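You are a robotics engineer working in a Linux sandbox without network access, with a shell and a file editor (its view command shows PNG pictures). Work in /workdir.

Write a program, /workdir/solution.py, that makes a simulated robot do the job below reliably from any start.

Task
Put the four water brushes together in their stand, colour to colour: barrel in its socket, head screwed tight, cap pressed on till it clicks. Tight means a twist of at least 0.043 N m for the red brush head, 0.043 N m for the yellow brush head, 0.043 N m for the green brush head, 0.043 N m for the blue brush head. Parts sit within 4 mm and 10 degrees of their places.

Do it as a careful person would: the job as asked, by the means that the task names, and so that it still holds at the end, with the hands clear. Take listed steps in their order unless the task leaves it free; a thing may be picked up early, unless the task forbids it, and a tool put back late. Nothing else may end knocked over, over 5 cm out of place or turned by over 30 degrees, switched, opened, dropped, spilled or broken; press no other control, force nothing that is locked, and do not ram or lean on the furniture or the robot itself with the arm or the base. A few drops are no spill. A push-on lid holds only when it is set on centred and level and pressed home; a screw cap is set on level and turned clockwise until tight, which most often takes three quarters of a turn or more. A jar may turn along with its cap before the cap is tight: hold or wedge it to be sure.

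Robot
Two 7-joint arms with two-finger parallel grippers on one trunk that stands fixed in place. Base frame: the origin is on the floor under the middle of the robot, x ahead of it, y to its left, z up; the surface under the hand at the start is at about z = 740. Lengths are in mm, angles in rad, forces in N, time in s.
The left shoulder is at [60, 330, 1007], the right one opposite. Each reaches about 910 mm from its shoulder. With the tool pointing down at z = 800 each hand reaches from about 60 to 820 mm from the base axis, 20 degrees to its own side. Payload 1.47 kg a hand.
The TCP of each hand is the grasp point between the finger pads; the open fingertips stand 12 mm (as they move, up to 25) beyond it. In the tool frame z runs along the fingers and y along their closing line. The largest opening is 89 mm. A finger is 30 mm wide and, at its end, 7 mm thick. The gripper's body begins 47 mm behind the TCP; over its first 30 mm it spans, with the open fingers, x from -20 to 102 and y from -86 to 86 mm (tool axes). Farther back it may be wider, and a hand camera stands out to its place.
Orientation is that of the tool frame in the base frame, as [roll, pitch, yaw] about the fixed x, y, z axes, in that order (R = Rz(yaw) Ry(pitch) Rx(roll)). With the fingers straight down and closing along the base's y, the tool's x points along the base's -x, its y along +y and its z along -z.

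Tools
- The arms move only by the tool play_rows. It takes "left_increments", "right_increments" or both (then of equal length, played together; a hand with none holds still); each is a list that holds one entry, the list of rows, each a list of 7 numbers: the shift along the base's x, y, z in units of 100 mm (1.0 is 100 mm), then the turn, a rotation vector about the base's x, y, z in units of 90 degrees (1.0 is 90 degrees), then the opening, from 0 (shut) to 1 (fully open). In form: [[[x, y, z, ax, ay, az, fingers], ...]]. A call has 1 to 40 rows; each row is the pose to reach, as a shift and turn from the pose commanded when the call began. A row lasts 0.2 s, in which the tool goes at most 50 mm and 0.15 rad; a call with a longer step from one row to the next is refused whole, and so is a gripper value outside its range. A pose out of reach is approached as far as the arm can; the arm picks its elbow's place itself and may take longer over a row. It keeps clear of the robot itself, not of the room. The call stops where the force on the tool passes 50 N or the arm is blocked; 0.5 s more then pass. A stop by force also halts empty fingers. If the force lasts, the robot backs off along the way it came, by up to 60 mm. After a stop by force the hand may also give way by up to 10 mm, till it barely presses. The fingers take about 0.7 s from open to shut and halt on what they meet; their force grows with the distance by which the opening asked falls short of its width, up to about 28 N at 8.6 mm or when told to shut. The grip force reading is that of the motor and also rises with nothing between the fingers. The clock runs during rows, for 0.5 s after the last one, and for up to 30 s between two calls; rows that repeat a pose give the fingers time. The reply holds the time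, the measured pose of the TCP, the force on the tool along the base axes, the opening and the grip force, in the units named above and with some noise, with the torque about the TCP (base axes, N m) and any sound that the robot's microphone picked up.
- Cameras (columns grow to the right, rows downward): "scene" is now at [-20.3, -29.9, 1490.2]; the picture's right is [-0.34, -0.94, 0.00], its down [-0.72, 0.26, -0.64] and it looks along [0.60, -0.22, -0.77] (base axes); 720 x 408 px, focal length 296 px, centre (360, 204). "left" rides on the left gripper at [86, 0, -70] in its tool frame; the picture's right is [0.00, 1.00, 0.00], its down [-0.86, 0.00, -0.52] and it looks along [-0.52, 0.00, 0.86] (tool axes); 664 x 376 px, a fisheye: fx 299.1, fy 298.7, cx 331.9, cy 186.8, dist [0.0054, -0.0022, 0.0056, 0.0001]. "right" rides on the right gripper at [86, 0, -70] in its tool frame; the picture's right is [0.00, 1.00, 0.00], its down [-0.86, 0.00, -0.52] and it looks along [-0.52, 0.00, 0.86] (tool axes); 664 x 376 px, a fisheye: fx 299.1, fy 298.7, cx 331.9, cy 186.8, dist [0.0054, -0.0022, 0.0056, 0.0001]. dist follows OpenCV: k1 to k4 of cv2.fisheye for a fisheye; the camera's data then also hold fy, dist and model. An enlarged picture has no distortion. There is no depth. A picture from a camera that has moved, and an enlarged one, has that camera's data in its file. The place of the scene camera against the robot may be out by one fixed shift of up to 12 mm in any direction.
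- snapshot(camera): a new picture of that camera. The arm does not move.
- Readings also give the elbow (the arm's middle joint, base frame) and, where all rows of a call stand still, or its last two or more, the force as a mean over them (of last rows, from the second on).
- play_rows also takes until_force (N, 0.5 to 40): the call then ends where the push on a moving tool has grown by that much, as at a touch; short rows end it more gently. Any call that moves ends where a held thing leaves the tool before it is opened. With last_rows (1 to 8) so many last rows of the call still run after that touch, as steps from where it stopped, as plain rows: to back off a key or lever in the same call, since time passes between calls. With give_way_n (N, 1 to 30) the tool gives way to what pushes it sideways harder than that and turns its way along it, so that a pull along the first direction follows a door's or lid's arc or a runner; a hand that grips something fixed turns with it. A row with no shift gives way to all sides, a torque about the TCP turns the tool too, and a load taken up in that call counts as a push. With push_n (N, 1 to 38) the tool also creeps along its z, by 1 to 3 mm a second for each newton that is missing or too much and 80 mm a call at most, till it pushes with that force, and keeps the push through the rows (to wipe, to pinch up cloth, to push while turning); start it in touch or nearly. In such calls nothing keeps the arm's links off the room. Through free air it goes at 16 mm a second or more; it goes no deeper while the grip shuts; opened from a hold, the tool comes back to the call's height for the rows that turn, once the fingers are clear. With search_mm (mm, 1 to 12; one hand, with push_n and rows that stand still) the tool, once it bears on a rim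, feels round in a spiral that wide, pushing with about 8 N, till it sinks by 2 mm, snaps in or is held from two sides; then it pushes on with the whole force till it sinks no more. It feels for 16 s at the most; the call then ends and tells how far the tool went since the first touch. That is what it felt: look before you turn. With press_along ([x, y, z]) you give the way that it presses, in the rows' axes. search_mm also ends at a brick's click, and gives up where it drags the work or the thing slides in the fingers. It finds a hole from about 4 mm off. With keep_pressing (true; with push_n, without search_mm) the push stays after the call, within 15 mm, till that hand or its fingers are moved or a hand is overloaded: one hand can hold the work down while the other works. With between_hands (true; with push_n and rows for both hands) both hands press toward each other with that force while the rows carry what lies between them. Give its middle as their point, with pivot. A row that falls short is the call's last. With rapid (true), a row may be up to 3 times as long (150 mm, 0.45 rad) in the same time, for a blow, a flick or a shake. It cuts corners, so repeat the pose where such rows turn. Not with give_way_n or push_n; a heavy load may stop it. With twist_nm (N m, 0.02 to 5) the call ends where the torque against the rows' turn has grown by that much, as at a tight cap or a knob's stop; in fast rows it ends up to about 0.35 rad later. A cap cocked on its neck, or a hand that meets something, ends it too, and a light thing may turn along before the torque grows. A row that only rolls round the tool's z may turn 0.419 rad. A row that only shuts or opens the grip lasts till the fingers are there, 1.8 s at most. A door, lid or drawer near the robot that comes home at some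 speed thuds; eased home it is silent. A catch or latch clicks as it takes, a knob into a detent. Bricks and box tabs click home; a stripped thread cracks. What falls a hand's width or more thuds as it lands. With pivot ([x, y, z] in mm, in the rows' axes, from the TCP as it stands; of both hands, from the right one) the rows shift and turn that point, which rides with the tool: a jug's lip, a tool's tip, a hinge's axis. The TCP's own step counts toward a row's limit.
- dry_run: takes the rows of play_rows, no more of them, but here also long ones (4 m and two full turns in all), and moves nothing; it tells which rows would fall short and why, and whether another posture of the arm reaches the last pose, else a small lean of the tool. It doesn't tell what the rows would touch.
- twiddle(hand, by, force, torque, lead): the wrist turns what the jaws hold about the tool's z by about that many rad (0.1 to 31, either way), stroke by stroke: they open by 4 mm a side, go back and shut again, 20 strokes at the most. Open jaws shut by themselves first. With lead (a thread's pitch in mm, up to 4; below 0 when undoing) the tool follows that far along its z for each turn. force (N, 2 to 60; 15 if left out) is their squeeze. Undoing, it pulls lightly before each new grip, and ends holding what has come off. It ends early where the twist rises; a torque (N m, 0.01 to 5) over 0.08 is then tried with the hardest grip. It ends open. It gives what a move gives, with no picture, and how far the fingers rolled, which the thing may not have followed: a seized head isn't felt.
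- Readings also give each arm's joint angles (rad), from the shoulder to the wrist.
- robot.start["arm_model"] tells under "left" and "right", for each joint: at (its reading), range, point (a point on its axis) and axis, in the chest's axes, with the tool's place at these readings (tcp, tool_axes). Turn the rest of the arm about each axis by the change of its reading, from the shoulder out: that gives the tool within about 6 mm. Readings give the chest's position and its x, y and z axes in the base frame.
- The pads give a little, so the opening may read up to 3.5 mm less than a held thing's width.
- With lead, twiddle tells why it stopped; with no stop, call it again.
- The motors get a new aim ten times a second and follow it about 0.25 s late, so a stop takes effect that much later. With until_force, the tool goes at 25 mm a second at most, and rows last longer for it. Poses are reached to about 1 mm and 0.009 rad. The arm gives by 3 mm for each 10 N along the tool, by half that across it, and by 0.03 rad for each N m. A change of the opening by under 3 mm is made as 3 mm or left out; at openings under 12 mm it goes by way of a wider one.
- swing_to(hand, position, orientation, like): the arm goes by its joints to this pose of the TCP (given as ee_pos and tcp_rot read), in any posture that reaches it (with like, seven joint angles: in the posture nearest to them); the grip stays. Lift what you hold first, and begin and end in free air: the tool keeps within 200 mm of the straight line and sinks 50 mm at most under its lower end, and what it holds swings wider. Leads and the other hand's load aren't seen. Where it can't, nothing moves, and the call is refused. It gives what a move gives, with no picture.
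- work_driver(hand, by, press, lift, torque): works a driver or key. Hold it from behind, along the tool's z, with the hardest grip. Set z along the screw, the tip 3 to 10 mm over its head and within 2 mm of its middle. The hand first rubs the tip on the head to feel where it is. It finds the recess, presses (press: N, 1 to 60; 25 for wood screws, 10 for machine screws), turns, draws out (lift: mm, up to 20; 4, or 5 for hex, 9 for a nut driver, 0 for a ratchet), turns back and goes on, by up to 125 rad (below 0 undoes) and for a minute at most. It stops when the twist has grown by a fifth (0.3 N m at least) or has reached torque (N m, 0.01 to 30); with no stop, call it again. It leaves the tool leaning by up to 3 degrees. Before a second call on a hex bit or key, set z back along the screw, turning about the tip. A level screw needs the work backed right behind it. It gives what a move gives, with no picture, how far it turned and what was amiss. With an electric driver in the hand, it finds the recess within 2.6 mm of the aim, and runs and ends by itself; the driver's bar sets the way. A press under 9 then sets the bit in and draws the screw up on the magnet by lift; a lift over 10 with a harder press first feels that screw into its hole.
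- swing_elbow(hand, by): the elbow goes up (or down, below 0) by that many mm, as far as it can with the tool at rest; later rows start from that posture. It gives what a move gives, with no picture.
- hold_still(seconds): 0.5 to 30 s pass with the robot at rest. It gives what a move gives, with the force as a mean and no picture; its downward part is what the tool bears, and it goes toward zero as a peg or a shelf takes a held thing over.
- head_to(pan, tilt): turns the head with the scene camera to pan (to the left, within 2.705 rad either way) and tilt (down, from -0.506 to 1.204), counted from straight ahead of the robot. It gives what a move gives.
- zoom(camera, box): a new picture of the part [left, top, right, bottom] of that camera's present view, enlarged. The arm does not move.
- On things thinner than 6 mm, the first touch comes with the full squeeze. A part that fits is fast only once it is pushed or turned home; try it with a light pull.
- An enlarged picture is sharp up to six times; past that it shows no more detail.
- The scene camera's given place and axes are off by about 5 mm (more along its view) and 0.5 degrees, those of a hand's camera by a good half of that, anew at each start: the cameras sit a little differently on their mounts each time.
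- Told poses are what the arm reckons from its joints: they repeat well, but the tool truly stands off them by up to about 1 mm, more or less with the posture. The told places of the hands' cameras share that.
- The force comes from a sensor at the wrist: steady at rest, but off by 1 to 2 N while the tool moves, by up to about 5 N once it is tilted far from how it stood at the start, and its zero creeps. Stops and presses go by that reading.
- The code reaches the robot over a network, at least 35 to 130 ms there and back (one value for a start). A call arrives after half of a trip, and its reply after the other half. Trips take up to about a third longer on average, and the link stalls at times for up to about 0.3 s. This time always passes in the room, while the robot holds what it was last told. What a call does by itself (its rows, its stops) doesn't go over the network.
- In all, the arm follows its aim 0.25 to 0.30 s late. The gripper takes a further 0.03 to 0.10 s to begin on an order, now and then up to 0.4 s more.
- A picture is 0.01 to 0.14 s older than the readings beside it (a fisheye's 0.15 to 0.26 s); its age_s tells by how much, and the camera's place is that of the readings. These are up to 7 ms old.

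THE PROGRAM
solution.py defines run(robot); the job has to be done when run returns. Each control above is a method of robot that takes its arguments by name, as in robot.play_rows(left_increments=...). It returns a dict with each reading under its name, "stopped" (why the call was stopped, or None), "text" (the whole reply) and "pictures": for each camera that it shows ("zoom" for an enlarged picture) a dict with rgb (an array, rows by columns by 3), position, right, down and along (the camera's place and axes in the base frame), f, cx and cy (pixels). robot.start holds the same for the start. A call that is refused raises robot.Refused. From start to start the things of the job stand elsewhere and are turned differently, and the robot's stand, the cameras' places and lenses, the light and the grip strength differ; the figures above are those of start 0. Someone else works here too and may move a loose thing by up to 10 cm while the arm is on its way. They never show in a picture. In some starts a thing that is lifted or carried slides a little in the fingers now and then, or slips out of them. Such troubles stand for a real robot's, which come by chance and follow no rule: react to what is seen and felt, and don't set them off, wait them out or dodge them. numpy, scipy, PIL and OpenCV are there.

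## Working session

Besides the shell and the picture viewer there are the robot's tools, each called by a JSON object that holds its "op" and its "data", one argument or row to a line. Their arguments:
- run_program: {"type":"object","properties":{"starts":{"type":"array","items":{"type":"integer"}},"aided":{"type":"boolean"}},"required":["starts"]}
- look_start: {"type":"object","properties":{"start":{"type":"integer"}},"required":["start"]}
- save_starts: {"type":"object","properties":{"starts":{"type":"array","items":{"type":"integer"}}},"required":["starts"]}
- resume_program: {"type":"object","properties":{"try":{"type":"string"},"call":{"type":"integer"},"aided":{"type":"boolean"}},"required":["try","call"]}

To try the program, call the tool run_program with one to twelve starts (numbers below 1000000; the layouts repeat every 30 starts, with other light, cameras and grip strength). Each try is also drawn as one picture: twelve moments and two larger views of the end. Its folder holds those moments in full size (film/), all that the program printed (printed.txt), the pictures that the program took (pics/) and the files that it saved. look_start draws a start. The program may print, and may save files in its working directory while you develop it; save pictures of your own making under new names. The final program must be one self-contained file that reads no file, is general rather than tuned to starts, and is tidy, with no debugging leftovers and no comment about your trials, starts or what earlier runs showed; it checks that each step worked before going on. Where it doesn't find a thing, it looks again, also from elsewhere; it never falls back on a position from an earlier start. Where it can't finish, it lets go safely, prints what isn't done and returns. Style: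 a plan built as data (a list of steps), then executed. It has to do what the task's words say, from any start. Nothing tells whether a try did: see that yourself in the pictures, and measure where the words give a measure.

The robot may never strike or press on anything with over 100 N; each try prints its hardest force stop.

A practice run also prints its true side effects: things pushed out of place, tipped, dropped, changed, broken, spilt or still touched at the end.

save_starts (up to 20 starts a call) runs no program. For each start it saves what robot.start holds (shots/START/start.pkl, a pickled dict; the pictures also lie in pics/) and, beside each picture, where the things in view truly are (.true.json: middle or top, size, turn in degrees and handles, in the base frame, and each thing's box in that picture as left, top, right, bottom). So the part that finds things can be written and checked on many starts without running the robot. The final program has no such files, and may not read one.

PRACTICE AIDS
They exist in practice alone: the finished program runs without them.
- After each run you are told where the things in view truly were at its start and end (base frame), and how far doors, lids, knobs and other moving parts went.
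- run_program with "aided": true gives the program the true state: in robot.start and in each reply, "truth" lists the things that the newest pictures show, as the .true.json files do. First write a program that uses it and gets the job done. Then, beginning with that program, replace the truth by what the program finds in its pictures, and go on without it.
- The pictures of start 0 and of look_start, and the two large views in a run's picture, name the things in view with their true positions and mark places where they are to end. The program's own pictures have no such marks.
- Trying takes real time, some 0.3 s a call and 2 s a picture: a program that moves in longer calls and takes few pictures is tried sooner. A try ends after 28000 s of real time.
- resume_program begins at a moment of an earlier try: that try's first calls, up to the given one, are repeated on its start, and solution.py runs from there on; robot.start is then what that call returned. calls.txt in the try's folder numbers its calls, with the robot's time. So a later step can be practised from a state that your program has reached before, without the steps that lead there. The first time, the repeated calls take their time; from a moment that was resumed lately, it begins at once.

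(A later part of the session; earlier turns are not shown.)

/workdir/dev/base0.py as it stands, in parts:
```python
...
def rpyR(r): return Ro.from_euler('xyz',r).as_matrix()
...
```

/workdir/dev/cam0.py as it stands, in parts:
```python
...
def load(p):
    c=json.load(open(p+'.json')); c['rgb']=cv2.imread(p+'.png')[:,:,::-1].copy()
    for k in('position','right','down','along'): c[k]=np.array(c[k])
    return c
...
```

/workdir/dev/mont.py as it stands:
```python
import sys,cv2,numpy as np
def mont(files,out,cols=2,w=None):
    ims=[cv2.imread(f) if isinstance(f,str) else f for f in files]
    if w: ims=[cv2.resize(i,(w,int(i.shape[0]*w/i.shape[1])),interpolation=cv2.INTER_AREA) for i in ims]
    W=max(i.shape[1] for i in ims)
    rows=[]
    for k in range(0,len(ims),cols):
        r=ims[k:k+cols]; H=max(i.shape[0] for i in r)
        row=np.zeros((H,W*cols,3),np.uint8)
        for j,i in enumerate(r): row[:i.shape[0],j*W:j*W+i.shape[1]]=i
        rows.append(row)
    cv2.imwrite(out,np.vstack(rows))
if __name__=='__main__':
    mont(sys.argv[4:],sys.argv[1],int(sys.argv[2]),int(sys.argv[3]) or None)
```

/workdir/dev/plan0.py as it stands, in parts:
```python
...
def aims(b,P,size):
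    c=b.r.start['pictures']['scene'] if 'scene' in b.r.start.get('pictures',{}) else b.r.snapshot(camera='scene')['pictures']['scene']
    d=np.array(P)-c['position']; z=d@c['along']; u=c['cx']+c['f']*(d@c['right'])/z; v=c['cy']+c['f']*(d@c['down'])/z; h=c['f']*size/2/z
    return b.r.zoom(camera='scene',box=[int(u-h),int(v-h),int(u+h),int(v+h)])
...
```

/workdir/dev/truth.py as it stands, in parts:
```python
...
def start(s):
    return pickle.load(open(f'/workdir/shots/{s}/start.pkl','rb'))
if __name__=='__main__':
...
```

{"op": "resume_program", "data": {
  "try": "runs/020_start0",
  "call": 125,
  "aided": true
}}

```text
start 0: the program ran to its end; ended at 258 s after 47 calls; force stops 0; side effects: none; picture: runs/021_start0/film.png
truly, at the start (base frame, mm): brush stand middle [492.0, -121.0, 760.0], turned -99.0 degrees; red brush barrel middle [547.0, -413.0, 764.0], turned -90.0 degrees; yellow brush barrel middle [547.0, -310.0, 764.0], turned -90.0 degrees; green brush barrel middle [547.0, -465.0, 764.0], turned -90.0 degrees; blue brush barrel middle [547.0, -361.0, 764.0], turned -90.0 degrees; red brush head middle [625.0, -221.0, 748.0], turned -123.0 degrees; red brush cap middle [746.0, -410.0, 747.0], turned -62.0 degrees; yellow brush head middle [600.0, -109.0, 746.0], turned 69.0 degrees; yellow brush cap middle [635.0, -485.0, 748.0], turned -19.0 degrees; green brush head middle [719.0, -94.0, 754.0], turned 15.0 degrees; green brush cap middle [705.0, -178.0, 756.0], turned 131.0 degrees; blue brush head middle [417.0, -426.0, 748.0], turned 97.0 degrees; blue brush cap middle [750.0, -255.0, 748.0], turned -14.0 degrees; barrel board middle [545.0, -387.0, 748.0], turned -90.0 degrees; stamp frame middle [555.0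, 223.0, 774.0], turned -90.0 degrees
truly, at the end (base frame, mm): brush stand middle [492.0, -122.0, 760.0], turned -99.0 degrees; red brush barrel middle [547.0, -413.0, 764.0], turned -90.0 degrees; yellow brush barrel middle [503.0, -95.0, 799.0], turned -101.0 degrees; green brush barrel middle [547.0, -465.0, 764.0], turned -90.0 degrees; blue brush barrel middle [547.0, -361.0, 764.0], turned -90.0 degrees; red brush head middle [625.0, -221.0, 748.0], turned -123.0 degrees; red brush cap middle [746.0, -410.0, 747.0], turned -62.0 degrees; yellow brush head middle [503.0, -95.0, 868.0], turned 153.0 degrees; yellow brush cap middle [503.0, -95.0, 881.0], turned 117.0 degrees; green brush head middle [719.0, -94.0, 754.0], turned 15.0 degrees; green brush cap middle [705.0, -178.0, 756.0], turned 131.0 degrees; blue brush head middle [417.0, -426.0, 748.0], turned 97.0 degrees; blue brush cap middle [750.0, -255.0, 748.0], turned -14.0 degrees; stamp frame middle [555.0, 223.0, 774.0], turned -90.0 degrees; thumb nut middle [680.0, 202.0, 756.0], turned 90.0 degrees; thumb nut middle [680.0, 262.0, 756.0], turned 90.0 degrees
ight t 242.7 [502.9, -94.3, 928.5] [-3.14, 0.0, -1.728] F [0.3, 0.5, 4.0] T [-0.08, 0.06, 0.0] w 0.0 21.8 q [2.421, -0.541, -1.744, 1.953, -0.59, 1.155, 2.639] stop None {}
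move right t 244.0 [503.1, -94.6, 928.4] [-3.138, 0.002, -1.728] F [0.2, 0.3, 5.7] T [-0.06, 0.05, 0.0] w 0.0 21.9 q [2.417, -0.541, -1.744, 1.953, -0.59, 1.154, 2.637] stop None {}
move right t 245.2 [503.9, -93.9, 928.3] [-3.138, 0.002, -1.728] F [-0.1, 0.3, 7.6] T [-0.08, 0.01, 0.0] w 0.0 22.2 q [2.424, -0.543, -1.747, 1.951, -0.592, 1.154, 2.639] stop None {}
move right t 246.4 [503.9, -93.9, 928.3] [-3.138, 0.002, -1.728] F [0.1, 0.5, 7.6] T [-0.09, 0.04, 0.0] w 0.0 22.5 q [2.424, -0.543, -1.747, 1.951, -0.592, 1.154, 2.639] stop None {}
move right t 247.7 [503.8, -94.0, 927.0] [-3.136, 0.002, -1.728] F [0.1, 0.0, 8.5] T [-0.02, 0.02, 0.01] w 0.0 21.6 q [2.423, -0.543, -1.747, 1.953, -0.593, 1.15, 2.639] stop None {'heard': 'snap'}
move right t 248.9 [504.2, -94.0, 926.9] [-3.135, 0.004, -1.728] F [0.2, 0.0, 10.8] T [-0.03, 0.06, 0.0] w 0.0 21.9 q [2.423, -0.543, -1.749, 1.955, -0.593, 1.148, 2.639] stop None {}
move right t 250.2 [504.3, -93.3, 927.0] [-3.135, 0.004, -1.728] F [0.3, 0.2, 11.1] T [-0.07, 0.06, 0.01] w 0.0 22.2 q [2.426, -0.543, -1.751, 1.953, -0.593, 1.148, 2.641] stop None {}
move right t 251.5 [504.2, -93.3, 926.9] [-3.135, 0.004, -1.728] F [0.3, 0.2, 13.0] T [-0.07, 0.07, 0.01] w 0.0 21.8 q [2.424, -0.543, -1.749, 1.955, -0.595, 1.147, 2.641] stop None {}
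move right t 252.8 [504.4, -93.0, 926.9] [-3.133, 0.004, -1.728] F [0.1, 0.0, 14.7] T [-0.07, 0.05, 0.0] w 0.0 22.0 q [2.426, -0.543, -1.751, 1.955, -0.595, 1.147, 2.642] stop None {}
move right t 254.0 [504.6, -92.8, 927.0] [-3.133, 0.005, -1.728] F [-0.1, 0.0, 16.4] T [-0.08, 0.04, 0.01] w 0.0 22.8 q [2.428, -0.543, -1.752, 1.953, -0.597, 1.145, 2.642] stop None {}
move right t 255.3 [504.9, -93.1, 926.9] [-3.131, 0.005, -1.728] F [0.0, 0.1, 18.0] T [-0.09, 0.05, 0.01] w 0.0 21.9 q [2.426, -0.543, -1.751, 1.953, -0.597, 1.143, 2.641] stop None {}
{'name': 'yellow brush cap', 'centre': [504.0, -94.0, 881.0], 'size': [15.0, 15.0, 44.0], 'yaw': 117.0, 'tilt': 1, 'foot_top_z': [859.0, 903.0]}
move right t 257.1 [504.0, -93.0, 966.5] [-3.14, 0.0, -1.728] F [0.5, 0.4, -0.8] T [-0.08, 0.08, 0.0] w 0.0 23.0 q [2.396, -0.503, -1.691, 1.881, -0.532, 1.241, 2.602] stop None {}
{'name': 'yellow brush cap', 'centre': [503.0, -95.0, 881.0], 'size': [15.0, 15.0, 44.0], 'yaw': 117.0, 'tilt': 0, 'foot_top_z': [859.0, 903.0]}
```

```bash
cd /workdir; cat runs/021_start0/printed.txt | cut -c1-300 | head -22; python3 dev/mont.py /tmp/m.png 5 330 $(ls runs/021_start0/pics/*zoom.png | tail -10)
```

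```text
try [ 0.27  0.2  -0.07  2.12  1.15  1.08  0.98] 167.0 167.0 34.0 0.0
swing left t 219.4 [515.5, 67.8, 927.7] [-3.142, 0.929, 1.499] F [-0.4, 0.0, -0.3] T [-0.03, -0.03, 0.04] w 25.9 0.1 q [0.246, 0.197, -0.04, 2.117, 1.143, 1.068, 0.984] stop None {}
move right t 221.8 [483.2, -92.2, 892.0] [-1.066, 1.567, -1.223] F [0.6, 0.0, 0.4] T [0.01, 0.11, -0.02] w 14.7 28.1 q [1.222, 0.319, -0.251, 2.536, -1.967, 1.382, -0.244] stop None {}
move right t 224.8 [483.6, -91.7, 881.9] [-1.03, 1.567, -1.187] F [0.5, 0.4, 0.3] T [0.01, 0.1, -0.07] w 14.7 27.6 q [1.218, 0.358, -0.244, 2.524, -1.965, 1.388, -0.22] stop None {}
{'name': 'yellow brush cap', 'centre': [501.0, -95.0, 883.0], 'size': [15.0, 15.0, 44.0], 'yaw': 117.0, 'tilt': 1, 'foot_top_z': [860.0, 905.0]}
move right t 227.1 [483.6, -91.7, 881.9] [-1.058, 1.567, -1.215] F [0.4, 0.3, 0.3] T [0.01, 0.09, -0.07] w 29.6 0.1 q [1.218, 0.356, -0.244, 2.524, -1.965, 1.388, -0.22] stop None {}
{'name': 'yellow brush cap', 'centre': [502.0, -95.0, 882.0], 'size': [15.0, 15.0, 44.0], 'yaw': 117.0, 'tilt': 0, 'foot_top_z': [860.0, 904.0]}
move right t 228.9 [433.8, -83.7, 892.4] [-1.146, 1.567, -1.302] F [0.4, 0.1, 0.2] T [0.01, 0.07, -0.04] w 29.6 0.1 q [1.293, 0.276, -0.168, 2.601, -1.833, 1.456, -0.251] stop None {}
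move right t 230.4 [433.8, -84.0, 962.3] [-1.171, 1.567, -1.328] F [0.7, 0.5, 0.2] T [0.02, 0.08, -0.09] w 0.0 22.9 q [1.279, 0.01, -0.168, 2.656, -1.843, 1.435, -0.459] stop None {}
try [ 2.38 -0.56 -1.67  1.91 -0.59  1.24  2.64] 85.0 85.0 71.0 0.0
swing right t 234.7 [502.8, -94.9, 954.1] [3.141, 0.0, -1.73] F [0.1, 0.4, -0.3] T [-0.07, 0.02, 0.01] w 0.0 22.3 q [2.389, -0.522, -1.693, 1.911, -0.557, 1.216, 2.62] stop None {}
move right t 235.7 [503.1, -94.8, 944.1] [-3.14, 0.0, -1.728] F [0.5, 0.3, 0.3] T [-0.06, 0.08, 0.0] w 0.0 22.5 q [2.402, -0.531, -1.712, 1.927, -0.569, 1.194, 2.627] stop None {}
move right t 240.1 [503.5, -95.2, 928.8] [-3.14, 0.0, -1.728] F [0.2, 0.5, 0.9] T [-0.08, 0.04, 0.0] w 0.0 21.9 q [2.421, -0.543, -1.745, 1.95, -0.588, 1.159, 2.637] stop stopped in row 19 (right hand): the force on the tool changed by as much as was asked; the commanded pose now lies on the row's l
move right t 241.5 [502.6, -94.6, 928.6] [-3.14, 0.0, -1.728] F [0.2, 0.4, 2.3] T [-0.07, 0.03, 0.0] w 0.0 22.2 q [2.419, -0.541, -1.742, 1.953, -0.588, 1.157, 2.637] stop None {}
move right t 242.7 [502.9, -94.3, 928.5] [-3.14, 0.0, -1.728] F [0.3, 0.5, 4.0] T [-0.08, 0.06, 0.0] w 0.0 21.8 q [2.421, -0.541, -1.744, 1.953, -0.59, 1.155, 2.639] stop None {}
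move right t 244.0 [503.1, -94.6, 928.4] [-3.138, 0.002, -1.728] F [0.2, 0.3, 5.7] T [-0.06, 0.05, 0.0] w 0.0 21.9 q [2.417, -0.541, -1.744, 1.953, -0.59, 1.154, 2.637] stop None {}
move right t 245.2 [503.9, -93.9, 928.3] [-3.138, 0.002, -1.728] F [-0.1, 0.3, 7.6] T [-0.08, 0.01, 0.0] w 0.0 22.2 q [2.424, -0.543, -1.747, 1.951, -0.592, 1.154, 2.639] stop None {}
move right t 246.4 [503.9, -93.9, 928.3] [-3.138, 0.002, -1.728] F [0.1, 0.5, 7.6] T [-0.09, 0.04, 0.0] w 0.0 22.5 q [2.424, -0.543, -1.747, 1.951, -0.592, 1.154, 2.639] stop None {}
move right t 247.7 [503.8, -94.0, 927.0] [-3.136, 0.002, -1.728] F [0.1, 0.0, 8.5] T [-0.02, 0.02, 0.01] w 0.0 21.6 q [2.423, -0.543, -1.747, 1.953, -0.593, 1.15, 2.639] stop None {'heard': 'snap'}
move right t 248.9 [504.2, -94.0, 926.9] [-3.135, 0.004, -1.728] F [0.2, 0.0, 10.8] T [-0.03, 0.06, 0.0] w 0.0 21.9 q [2.423, -0.543, -1.749, 1.955, -0.593, 1.148, 2.639] stop None {}
move right t 250.2 [504.3, -93.3, 927.0] [-3.135, 0.004, -1.728] F [0.3, 0.2, 11.1] T [-0.07, 0.06, 0.01] w 0.0 22.2 q [2.426, -0.543, -1.751, 1.953, -0.593, 1.148, 2.641] stop None {}
move right t 251.5 [504.2, -93.3, 926.9] [-3.135, 0.004, -1.728] F [0.3, 0.2, 13.0] T [-0.07, 0.07, 0.01] w 0.0 21.8 q [2.424, -0.543, -1.749, 1.955, -0.595, 1.147, 2.641] stop None {}
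```

View /tmp/m.png

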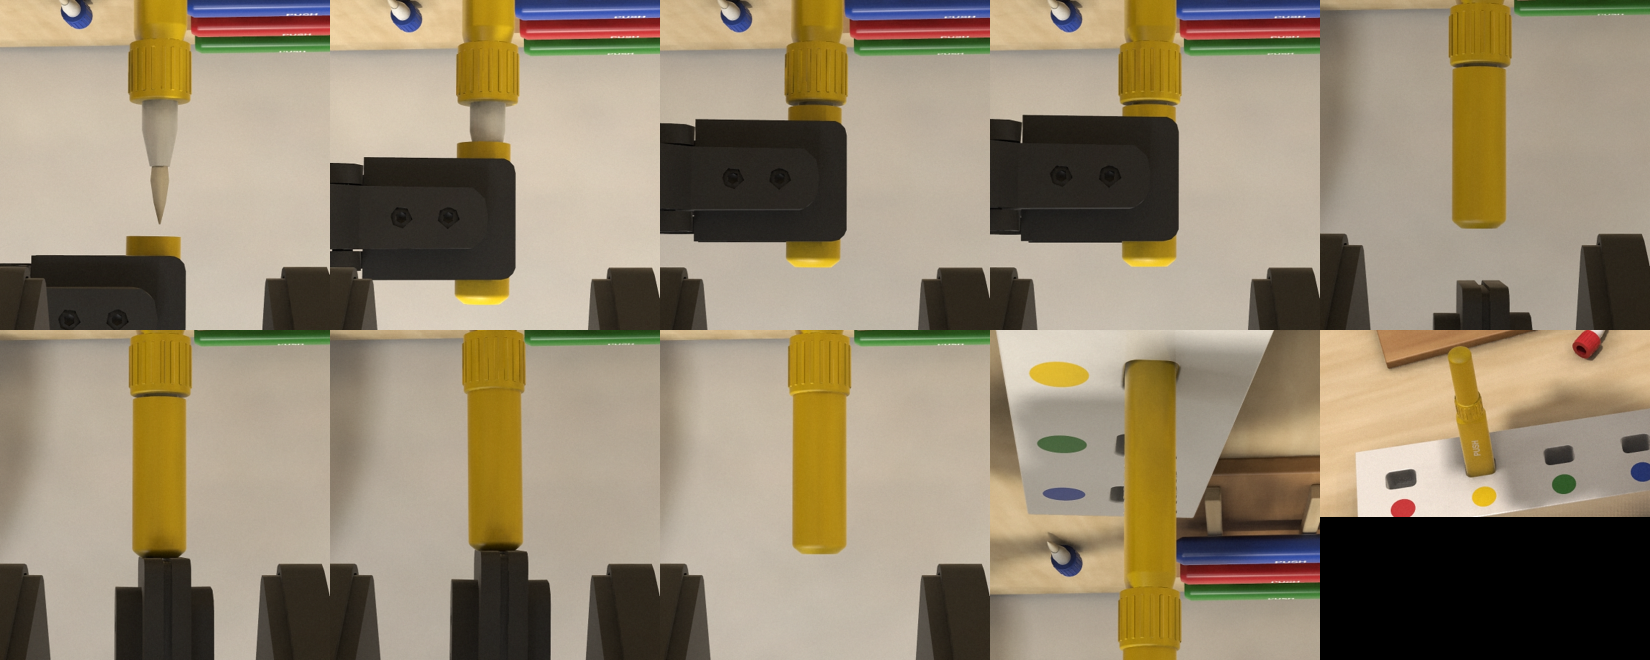

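```bash
cd /workdir; python3 -c "
import cv2,glob
f=sorted(glob.glob('runs/021_start0/pics/*zoom.png'))[-2]
im=cv2.imread(f)[150:400,200:450]
cv2.imwrite('/tmp/m.png',cv2.resize(im,None,fx=3.5,fy=3.5,interpolation=cv2.INTER_CUBIC))"
```

```text
(no output)
```

View /tmp/m.png

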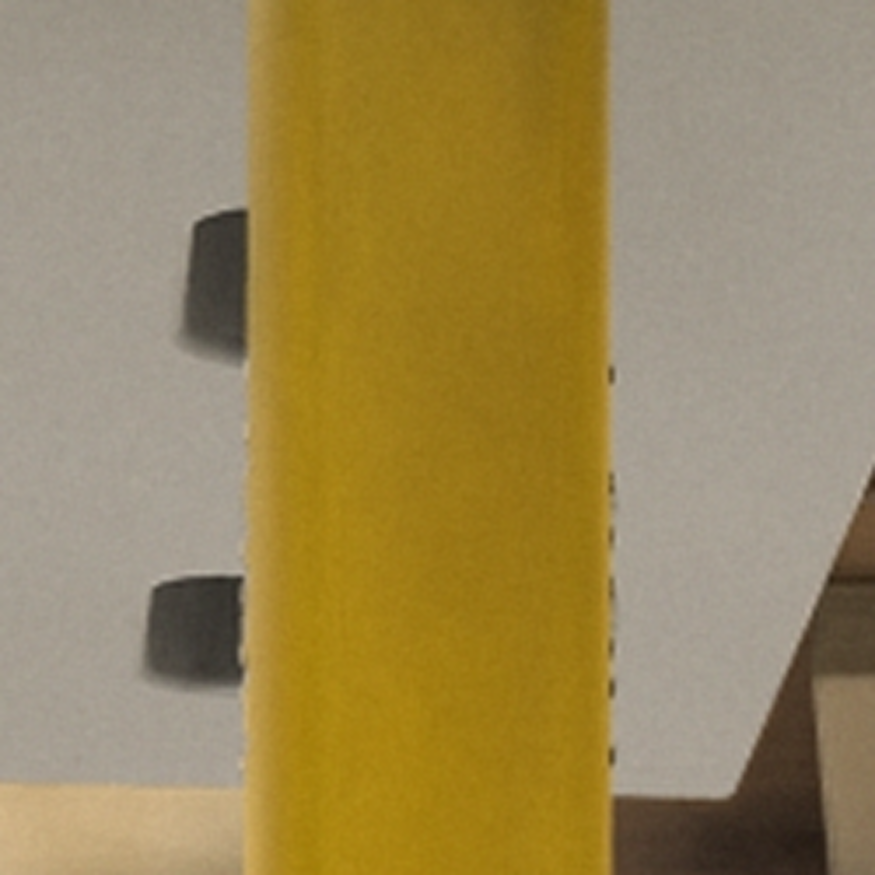

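```bash
cd /workdir; python3 - <<'E'
import pickle,cv2,sys
sys.path.insert(0,'dev')
from mont import mont
ims=[]
for s in range(30):
    d=pickle.load(open(f'shots/{s}/start.pkl','rb'))
    im=d['pictures']['right']['rgb'][::-1,::-1,::-1].copy(); cv2.putText(im,str(s),(10,30),0,1,(0,255,255),2); ims.append(im)
mont(ims[:15],'/tmp/m1.png',3,600); mont(ims[15:],'/tmp/m2.png',3,600)
print({k:(v if k!='rgb' else v.shape) for k,v in d['pictures']['right'].items()})
print([k for k in d])
E
```

```text
{'position': array([ 333.8, -328.2, 1111. ]), 'right': array([ 8.e-04,  1.e+00, -3.e-04]), 'down': array([ 8.554e-01, -5.000e-04,  5.179e-01]), 'along': array([ 5.179e-01, -7.000e-04, -8.554e-01]), 'f': 299.1, 'cx': 331.9, 'cy': 186.8, 'fy': 298.7, 'dist': array([ 0.0054, -0.0022,  0.0056,  0.0001]), 'model': 'fisheye', 'age_s': 0.187, 'rgb': (376, 664, 3)}
['stopped', 'text', 'time', 'left_ee_pos', 'left_tcp_rot', 'left_contact_force', 'left_torque', 'left_gripper_width', 'left_gripper_force', 'left_joint angles', 'left_elbow', 'right_ee_pos', 'right_tcp_rot', 'right_contact_force', 'right_torque', 'right_gripper_width', 'right_gripper_force', 'right_joint angles', 'right_elbow', 'chest position', 'chest axes', 'head pan, tilt', 'pictures', 'arm_model']
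```

View /tmp/m1.png

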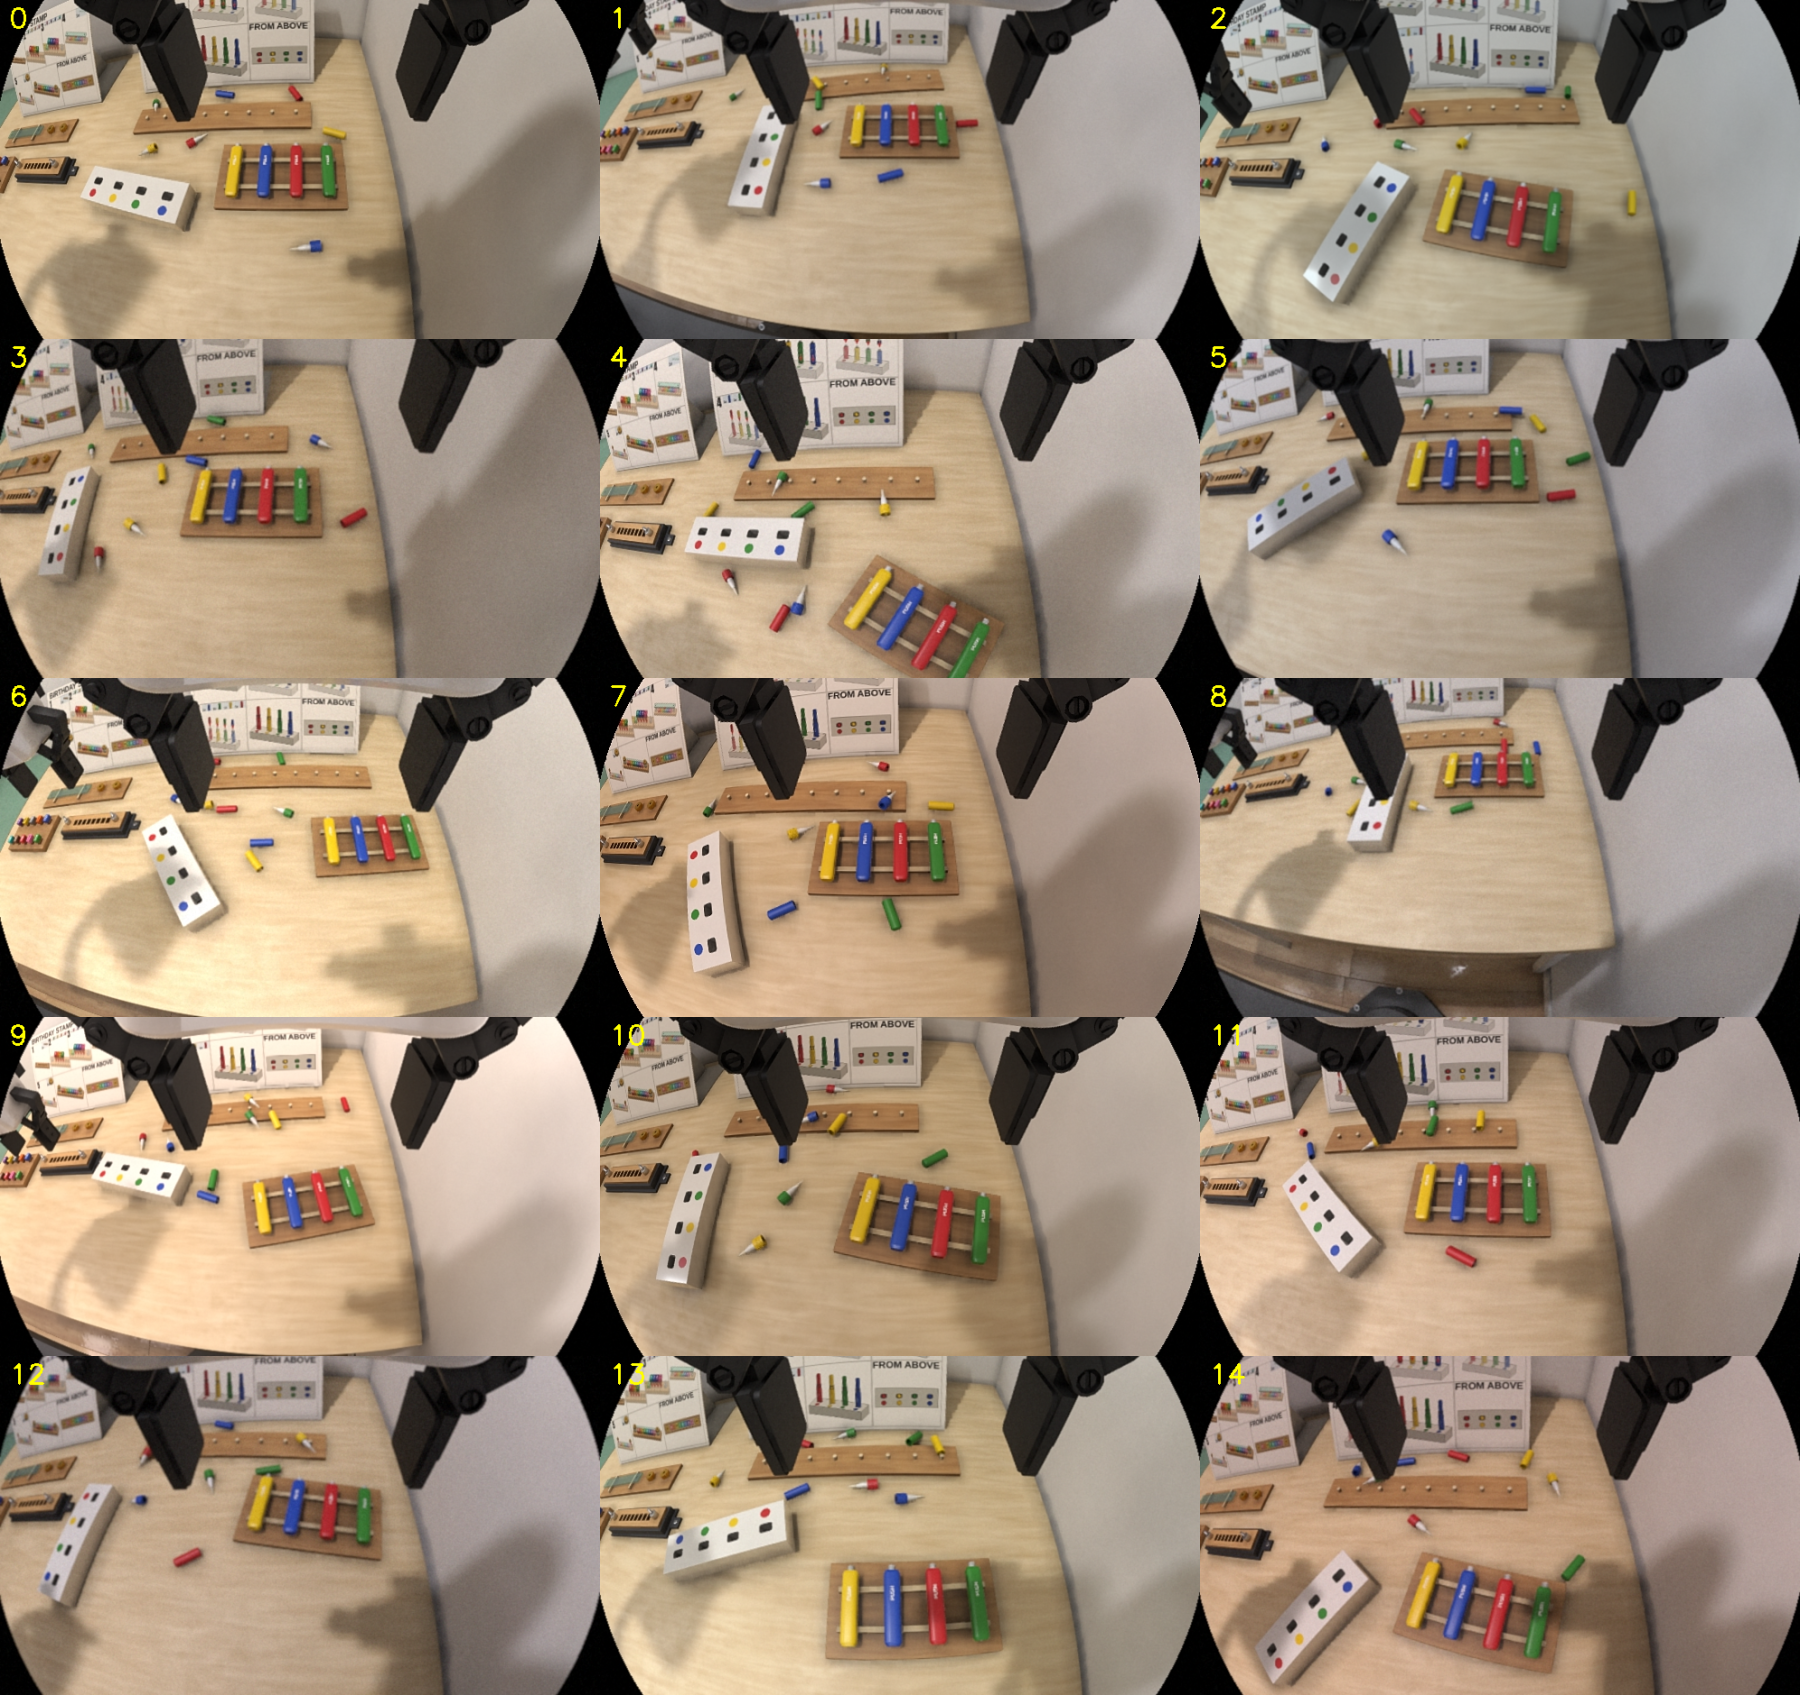

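View /tmp/m2.png

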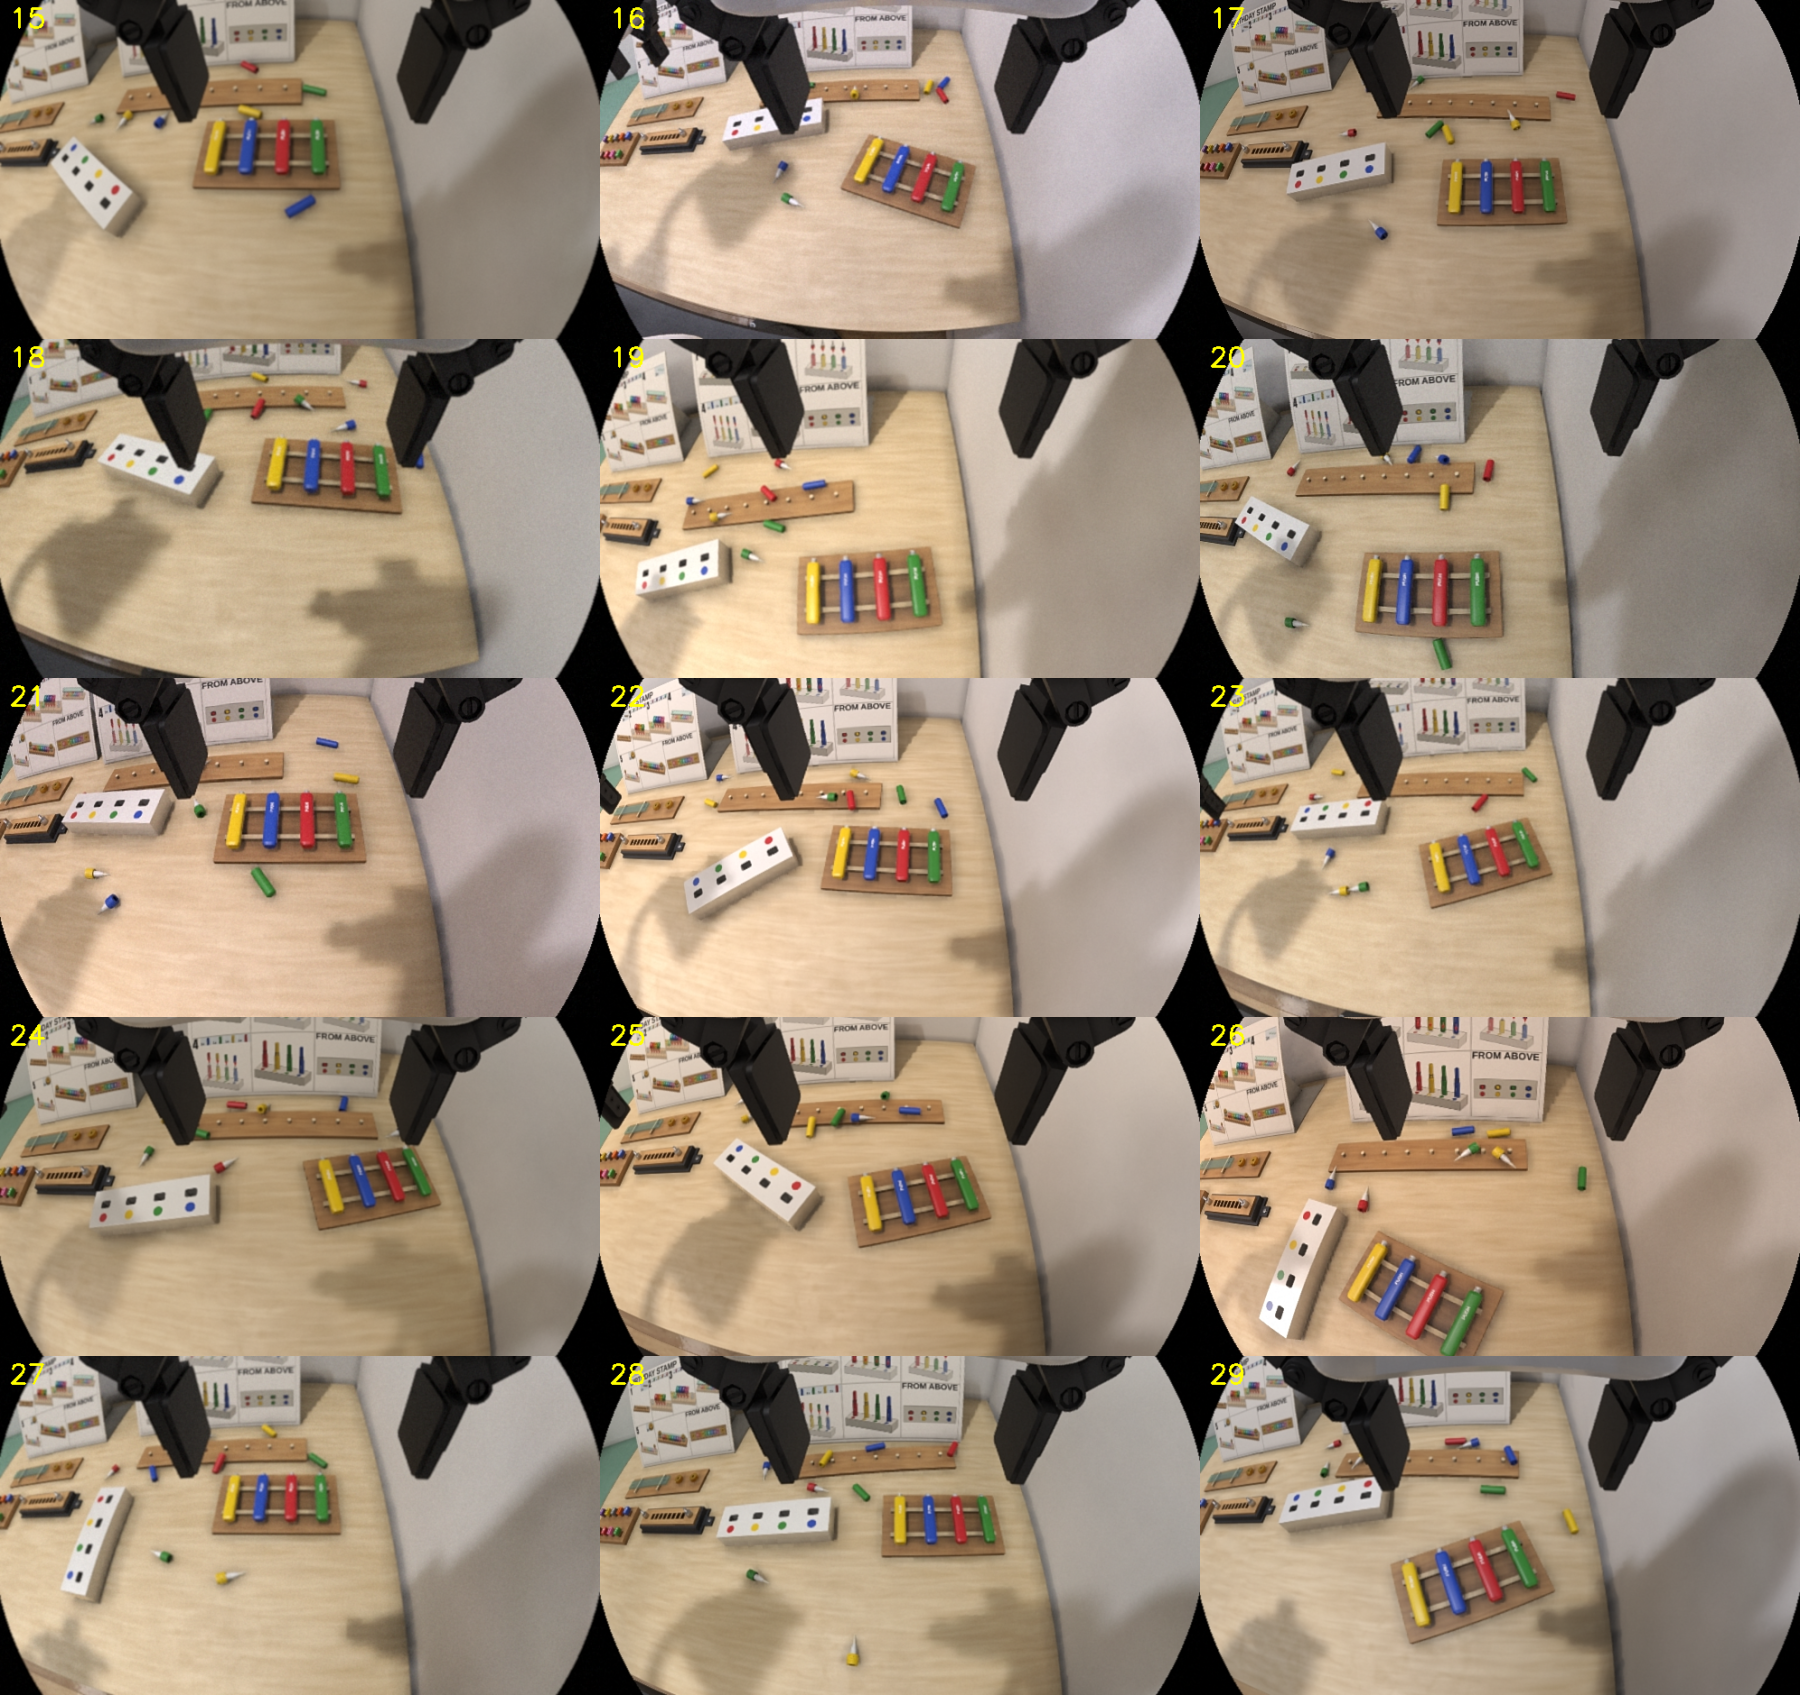

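```bash
cd /workdir; cat > /tmp/a.py <<'E'
exec(open('/workdir/dev/sh.py').read())
import json
for s in range(30):
    d=pickle.load(open(f'shots/{s}/start.pkl','rb')); o=f'{s:2d} '
    for h in ('left','right'):
        c=d['pictures'][h]; p=np.array(d[h+'_ee_pos']); R=rpyR(d[h+'_tcp_rot'])
        o+=f"{(R.T@(c['position']-p)).round(1)} {(R.T@c['along']).round(3)} f{c['f']} {c['cx']} {c['cy']} {c['rgb'].shape[:2]}| "
    c=d['pictures']['scene']; o+=f"{c['position']} {c['f']} {c['rgb'].shape[:2]}"
    print(o)
print(d['text'][:1500])
E
python3 /tmp/a.py
```

```text
 0 [ 86.7   0.2 -70.8] [-0.519  0.002  0.854] f299.1 331.9 186.8 (376, 664)| [ 86.7   0.5 -69.5] [-0.519  0.001  0.855] f299.1 331.9 186.8 (376, 664)| [ -20.3  -29.9 1490.2] 295.8 (408, 720)
 1 [ 86.3  -0.6 -70.6] [-0.516 -0.002  0.856] f299.1 331.9 186.8 (376, 664)| [ 85.8  -0.5 -69.5] [-0.517 -0.     0.856] f299.1 331.9 186.8 (376, 664)| [ -21.7  -24.3 1486.2] 294.6 (408, 720)
 2 [ 86.   -0.3 -70.6] [-0.517 -0.     0.856] f299.1 331.9 186.8 (376, 664)| [ 85.8  -0.9 -69.3] [-0.517  0.001  0.856] f299.1 331.9 186.8 (376, 664)| [ -23.6  -29.3 1486. ] 250.0 (408, 720)
 3 [ 86.2  -0.5 -70.7] [-0.516 -0.     0.857] f299.1 331.9 186.8 (376, 664)| [ 86.3  -0.1 -69.7] [-0.515 -0.     0.857] f299.1 331.9 186.8 (376, 664)| [ -21.3  -24.4 1486.8] 274.0 (408, 720)
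 4 [ 85.9  -0.8 -70.8] [-0.517  0.001  0.856] f299.1 331.9 186.8 (376, 664)| [ 85.6  -0.5 -69.3] [-0.516  0.002  0.857] f299.1 331.9 186.8 (376, 664)| [ -24.5  -38.6 1489.6] 291.2 (408, 720)
 5 [ 86.4  -0.5 -70.4] [-0.518  0.     0.856] f299.1 331.9 186.8 (376, 664)| [ 86.6  -0.6 -69.3] [-0.517  0.001  0.856] f299.1 331.9 186.8 (376, 664)| [ -23.6  -26.8 1485. ] 316.2 (408, 720)
 6 [ 85.8  -0.4 -70.6] [-0.516 -0.001  0.857] f299.1 331.9 186.8 (376, 664)| [ 86.2  -0.4 -68.9] [-0.516 -0.     0.857] f299.1 331.9 186.8 (376, 664)| [ -20.7  -23.4 1487. ] 246.3 (408, 720)
 7 [ 86.6  -0.6 -70.7] [-0.517  0.     0.856] f299.1 331.9 186.8 (376, 664)| [ 86.5  -0.7 -69. ] [-0.517 -0.     0.856] f299.1 331.9 186.8 (376, 664)| [ -20.5  -14.3 1484.9] 268.6 (408, 720)
 8 [ 86.   -0.4 -70.4] [-0.516 -0.002  0.857] f299.1 331.9 186.8 (376, 664)| [ 86.   -0.4 -69.3] [-0.515 -0.002  0.857] f299.1 331.9 186.8 (376, 664)| [ -16.1  -21.4 1492.3] 314.7 (408, 720)
 9 [ 86.3   0.3 -70.5] [-0.516  0.001  0.857] f299.1 331.9 186.8 (376, 664)| [ 86.5   0.3 -69.3] [-0.518  0.     0.856] f299.1 331.9 186.8 (376, 664)| [ -17.2   -5.5 1487.6] 312.0 (408, 720)
10 [ 86.    0.5 -70.5] [-0.517 -0.001  0.856] f299.1 331.9 186.8 (376, 664)| [ 85.9   0.4 -69.2] [-0.517 -0.002  0.856] f299.1 331.9 186.8 (376, 664)| [ -27.3  -30.6 1482.6] 309.2 (408, 720)
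11 [ 86.7   0.5 -70.8] [-0.517 -0.001  0.856] f299.1 331.9 186.8 (376, 664)| [ 86.9   0.7 -69. ] [-0.518 -0.001  0.855] f299.1 331.9 186.8 (376, 664)| [ -21.3  -21.6 1485.9] 290.5 (408, 720)
12 [ 86.3   0.7 -70.7] [-0.519  0.     0.855] f299.1 331.9 186.8 (376, 664)| [ 87.    0.9 -68.7] [-0.519 -0.     0.855] f299.1 331.9 186.8 (376, 664)| [ -23.9  -30.7 1486.2] 338.9 (408, 720)
13 [ 86.3  -0.4 -70.6] [-0.517 -0.002  0.856] f299.1 331.9 186.8 (376, 664)| [ 86.   -0.4 -69.4] [-0.517 -0.002  0.856] f299.1 331.9 186.8 (376, 664)| [ -19.9  -24.  1488.3] 244.4 (408, 720)
14 [ 85.6  -0.3 -70.4] [-0.517  0.001  0.856] f299.1 331.9 186.8 (376, 664)| [ 85.5  -0.2 -69.1] [-0.517  0.     0.856] f299.1 331.9 186.8 (376, 664)| [ -24.4  -22.5 1482.6] 323.6 (408, 720)
15 [ 86.4  -0.3 -70.4] [-0.516 -0.001  0.856] f299.1 331.9 186.8 (376, 664)| [ 86.4  -0.5 -69.3] [-0.517  0.     0.856] f299.1 331.9 186.8 (376, 664)| [ -16.8  -16.1 1490. ] 276.7 (408, 720)
16 [ 86.2  -0.5 -70.6] [-0.517  0.001  0.856] f299.1 331.9 186.8 (376, 664)| [ 86.4  -0.6 -69.2] [-0.517  0.001  0.856] f299.1 331.9 186.8 (376, 664)| [ -21.3  -28.  1488.1] 244.6 (408, 720)
17 [ 85.9   0.6 -70.7] [-0.518  0.     0.855] f299.1 331.9 186.8 (376, 664)| [ 85.9   0.6 -69.1] [-0.519 -0.001  0.855] f299.1 331.9 186.8 (376, 664)| [ -18.6  -11.9 1486.6] 321.7 (408, 720)
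18 [ 86.5  -0.5 -70.4] [-0.518 -0.     0.855] f299.1 331.9 186.8 (376, 664)| [ 86.2  -0.4 -69.3] [-0.518  0.     0.856] f299.1 331.9 186.8 (376, 664)| [ -25.4  -37.1 1487.8] 258.1 (408, 720)
19 [ 86.7   0.2 -70.6] [-0.518  0.001  0.855] f299.1 331.9 186.8 (376, 664)| [ 86.7   0.1 -69. ] [-0.518 -0.     0.855] f299.1 331.9 186.8 (376, 664)| [ -24.   -39.6 1490.8] 324.9 (408, 720)
20 [ 86.   -0.5 -70.9] [-0.517 -0.001  0.856] f299.1 331.9 186.8 (376, 664)| [ 86.4  -0.3 -69.6] [-0.517 -0.     0.856] f299.1 331.9 186.8 (376, 664)| [ -20.2   -7.9 1484.2] 255.7 (408, 720)
21 [ 86.8  -0.3 -70.6] [-0.515  0.001  0.857] f299.1 331.9 186.8 (376, 664)| [ 86.7  -0.3 -69.3] [-0.516  0.002  0.856] f299.1 331.9 186.8 (376, 664)| [ -15.6   -7.3 1489.8] 281.7 (408, 720)
22 [ 86.6   0.4 -70.1] [-0.518  0.     0.856] f299.1 331.9 186.8 (376, 664)| [ 86.8   0.1 -69.4] [-0.518  0.001  0.855] f299.1 331.9 186.8 (376, 664)| [ -23.6  -30.6 1486.4] 264.8 (408, 720)
23 [ 86.2   0.4 -70.7] [-0.517  0.     0.856] f299.1 331.9 186.8 (376, 664)| [ 86.3   0.5 -69. ] [-0.517  0.     0.856] f299.1 331.9 186.8 (376, 664)| [ -19.3  -24.6 1489.2] 286.5 (408, 720)
24 [ 86.6   0.2 -70.5] [-0.516  0.     0.856] f299.1 331.9 186.8 (376, 664)| [ 86.6  -0.2 -69.3] [-0.516  0.     0.857] f299.1 331.9 186.8 (376, 664)| [ -18.3  -18.9 1488.7] 277.4 (408, 720)
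25 [ 86.9   0.4 -70.7] [-0.518 -0.001  0.855] f299.1 331.9 186.8 (376, 664)| [ 86.8   0.2 -68.9] [-0.518  0.     0.855] f299.1 331.9 186.8 (376, 664)| [ -17.2  -17.4 1489.7] 269.9 (408, 720)
26 [ 86.7   0.  -70.6] [-0.518 -0.001  0.856] f299.1 331.9 186.8 (376, 664)| [ 87.    0.1 -69.1] [-0.518 -0.002  0.855] f299.1 331.9 186.8 (376, 664)| [ -20.4  -13.7 1484.9] 253.8 (408, 720)
27 [ 86.9   0.1 -70.5] [-0.517  0.002  0.856] f299.1 331.9 186.8 (376, 664)| [ 86.6  -0.  -69.1] [-0.516  0.     0.857] f299.1 331.9 186.8 (376, 664)| [ -22.1  -25.5 1486.3] 294.6 (408, 720)
28 [ 85.8  -0.7 -70.8] [-0.517  0.     0.856] f299.1 331.9 186.8 (376, 664)| [ 85.9  -0.4 -69.2] [-0.518 -0.001  0.856] f299.1 331.9 186.8 (376, 664)| [ -21.   -21.6 1486.2] 248.2 (408, 720)
29 [ 86.5   0.8 -70.7] [-0.518 -0.001  0.855] f299.1 331.9 186.8 (376, 664)| [ 87.    0.4 -69.1] [-0.518  0.     0.855] f299.1 331.9 186.8 (376, 664)| [ -18.1  -22.3 1490. ] 335.6 (408, 720)
time: 0.0
left_ee_pos: [378.9, 99.0, 1095.3]
left_tcp_rot: [-3.142, 0.0, -3.141]
left_contact_force: [0.0, 0.0, 0.0]
left_torque: [0.0, 0.0, 0.0]
left_gripper_width: 88.8
left_gripper_force: 0.1
left_joint angles: [0.679, -0.283, -0.044, 1.963, -0.012, 1.459, -2.505]
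left_elbow: [36.9, 351.0, 1302.9]
right_ee_pos: [420.8, -328.7, 1041.9]
right_tcp_rot: [-3.141, 0.0, -3.142]
right_contact_force: [0.0, 0.0, 0.0]
right_torque: [0.0, 0.0, 0.0]
right_gripper_width: 88.8
right_gripper_force: 0.0
right_joint angles: [-1.134, -0.696, 0.843, 2.189, 0.501, 1.473, 2.665]
right_elbow: [28.1, -167.0, 1254.0]
chest position: [-0.0, -0.1, 1007.1]
chest axes: [[1.0, 0.0004, 0.0], [-0.0004, 1.0, 0.0], [0.0, 0.0, 1.0]]
head pan, tilt: [-0.26, 0.874]
```

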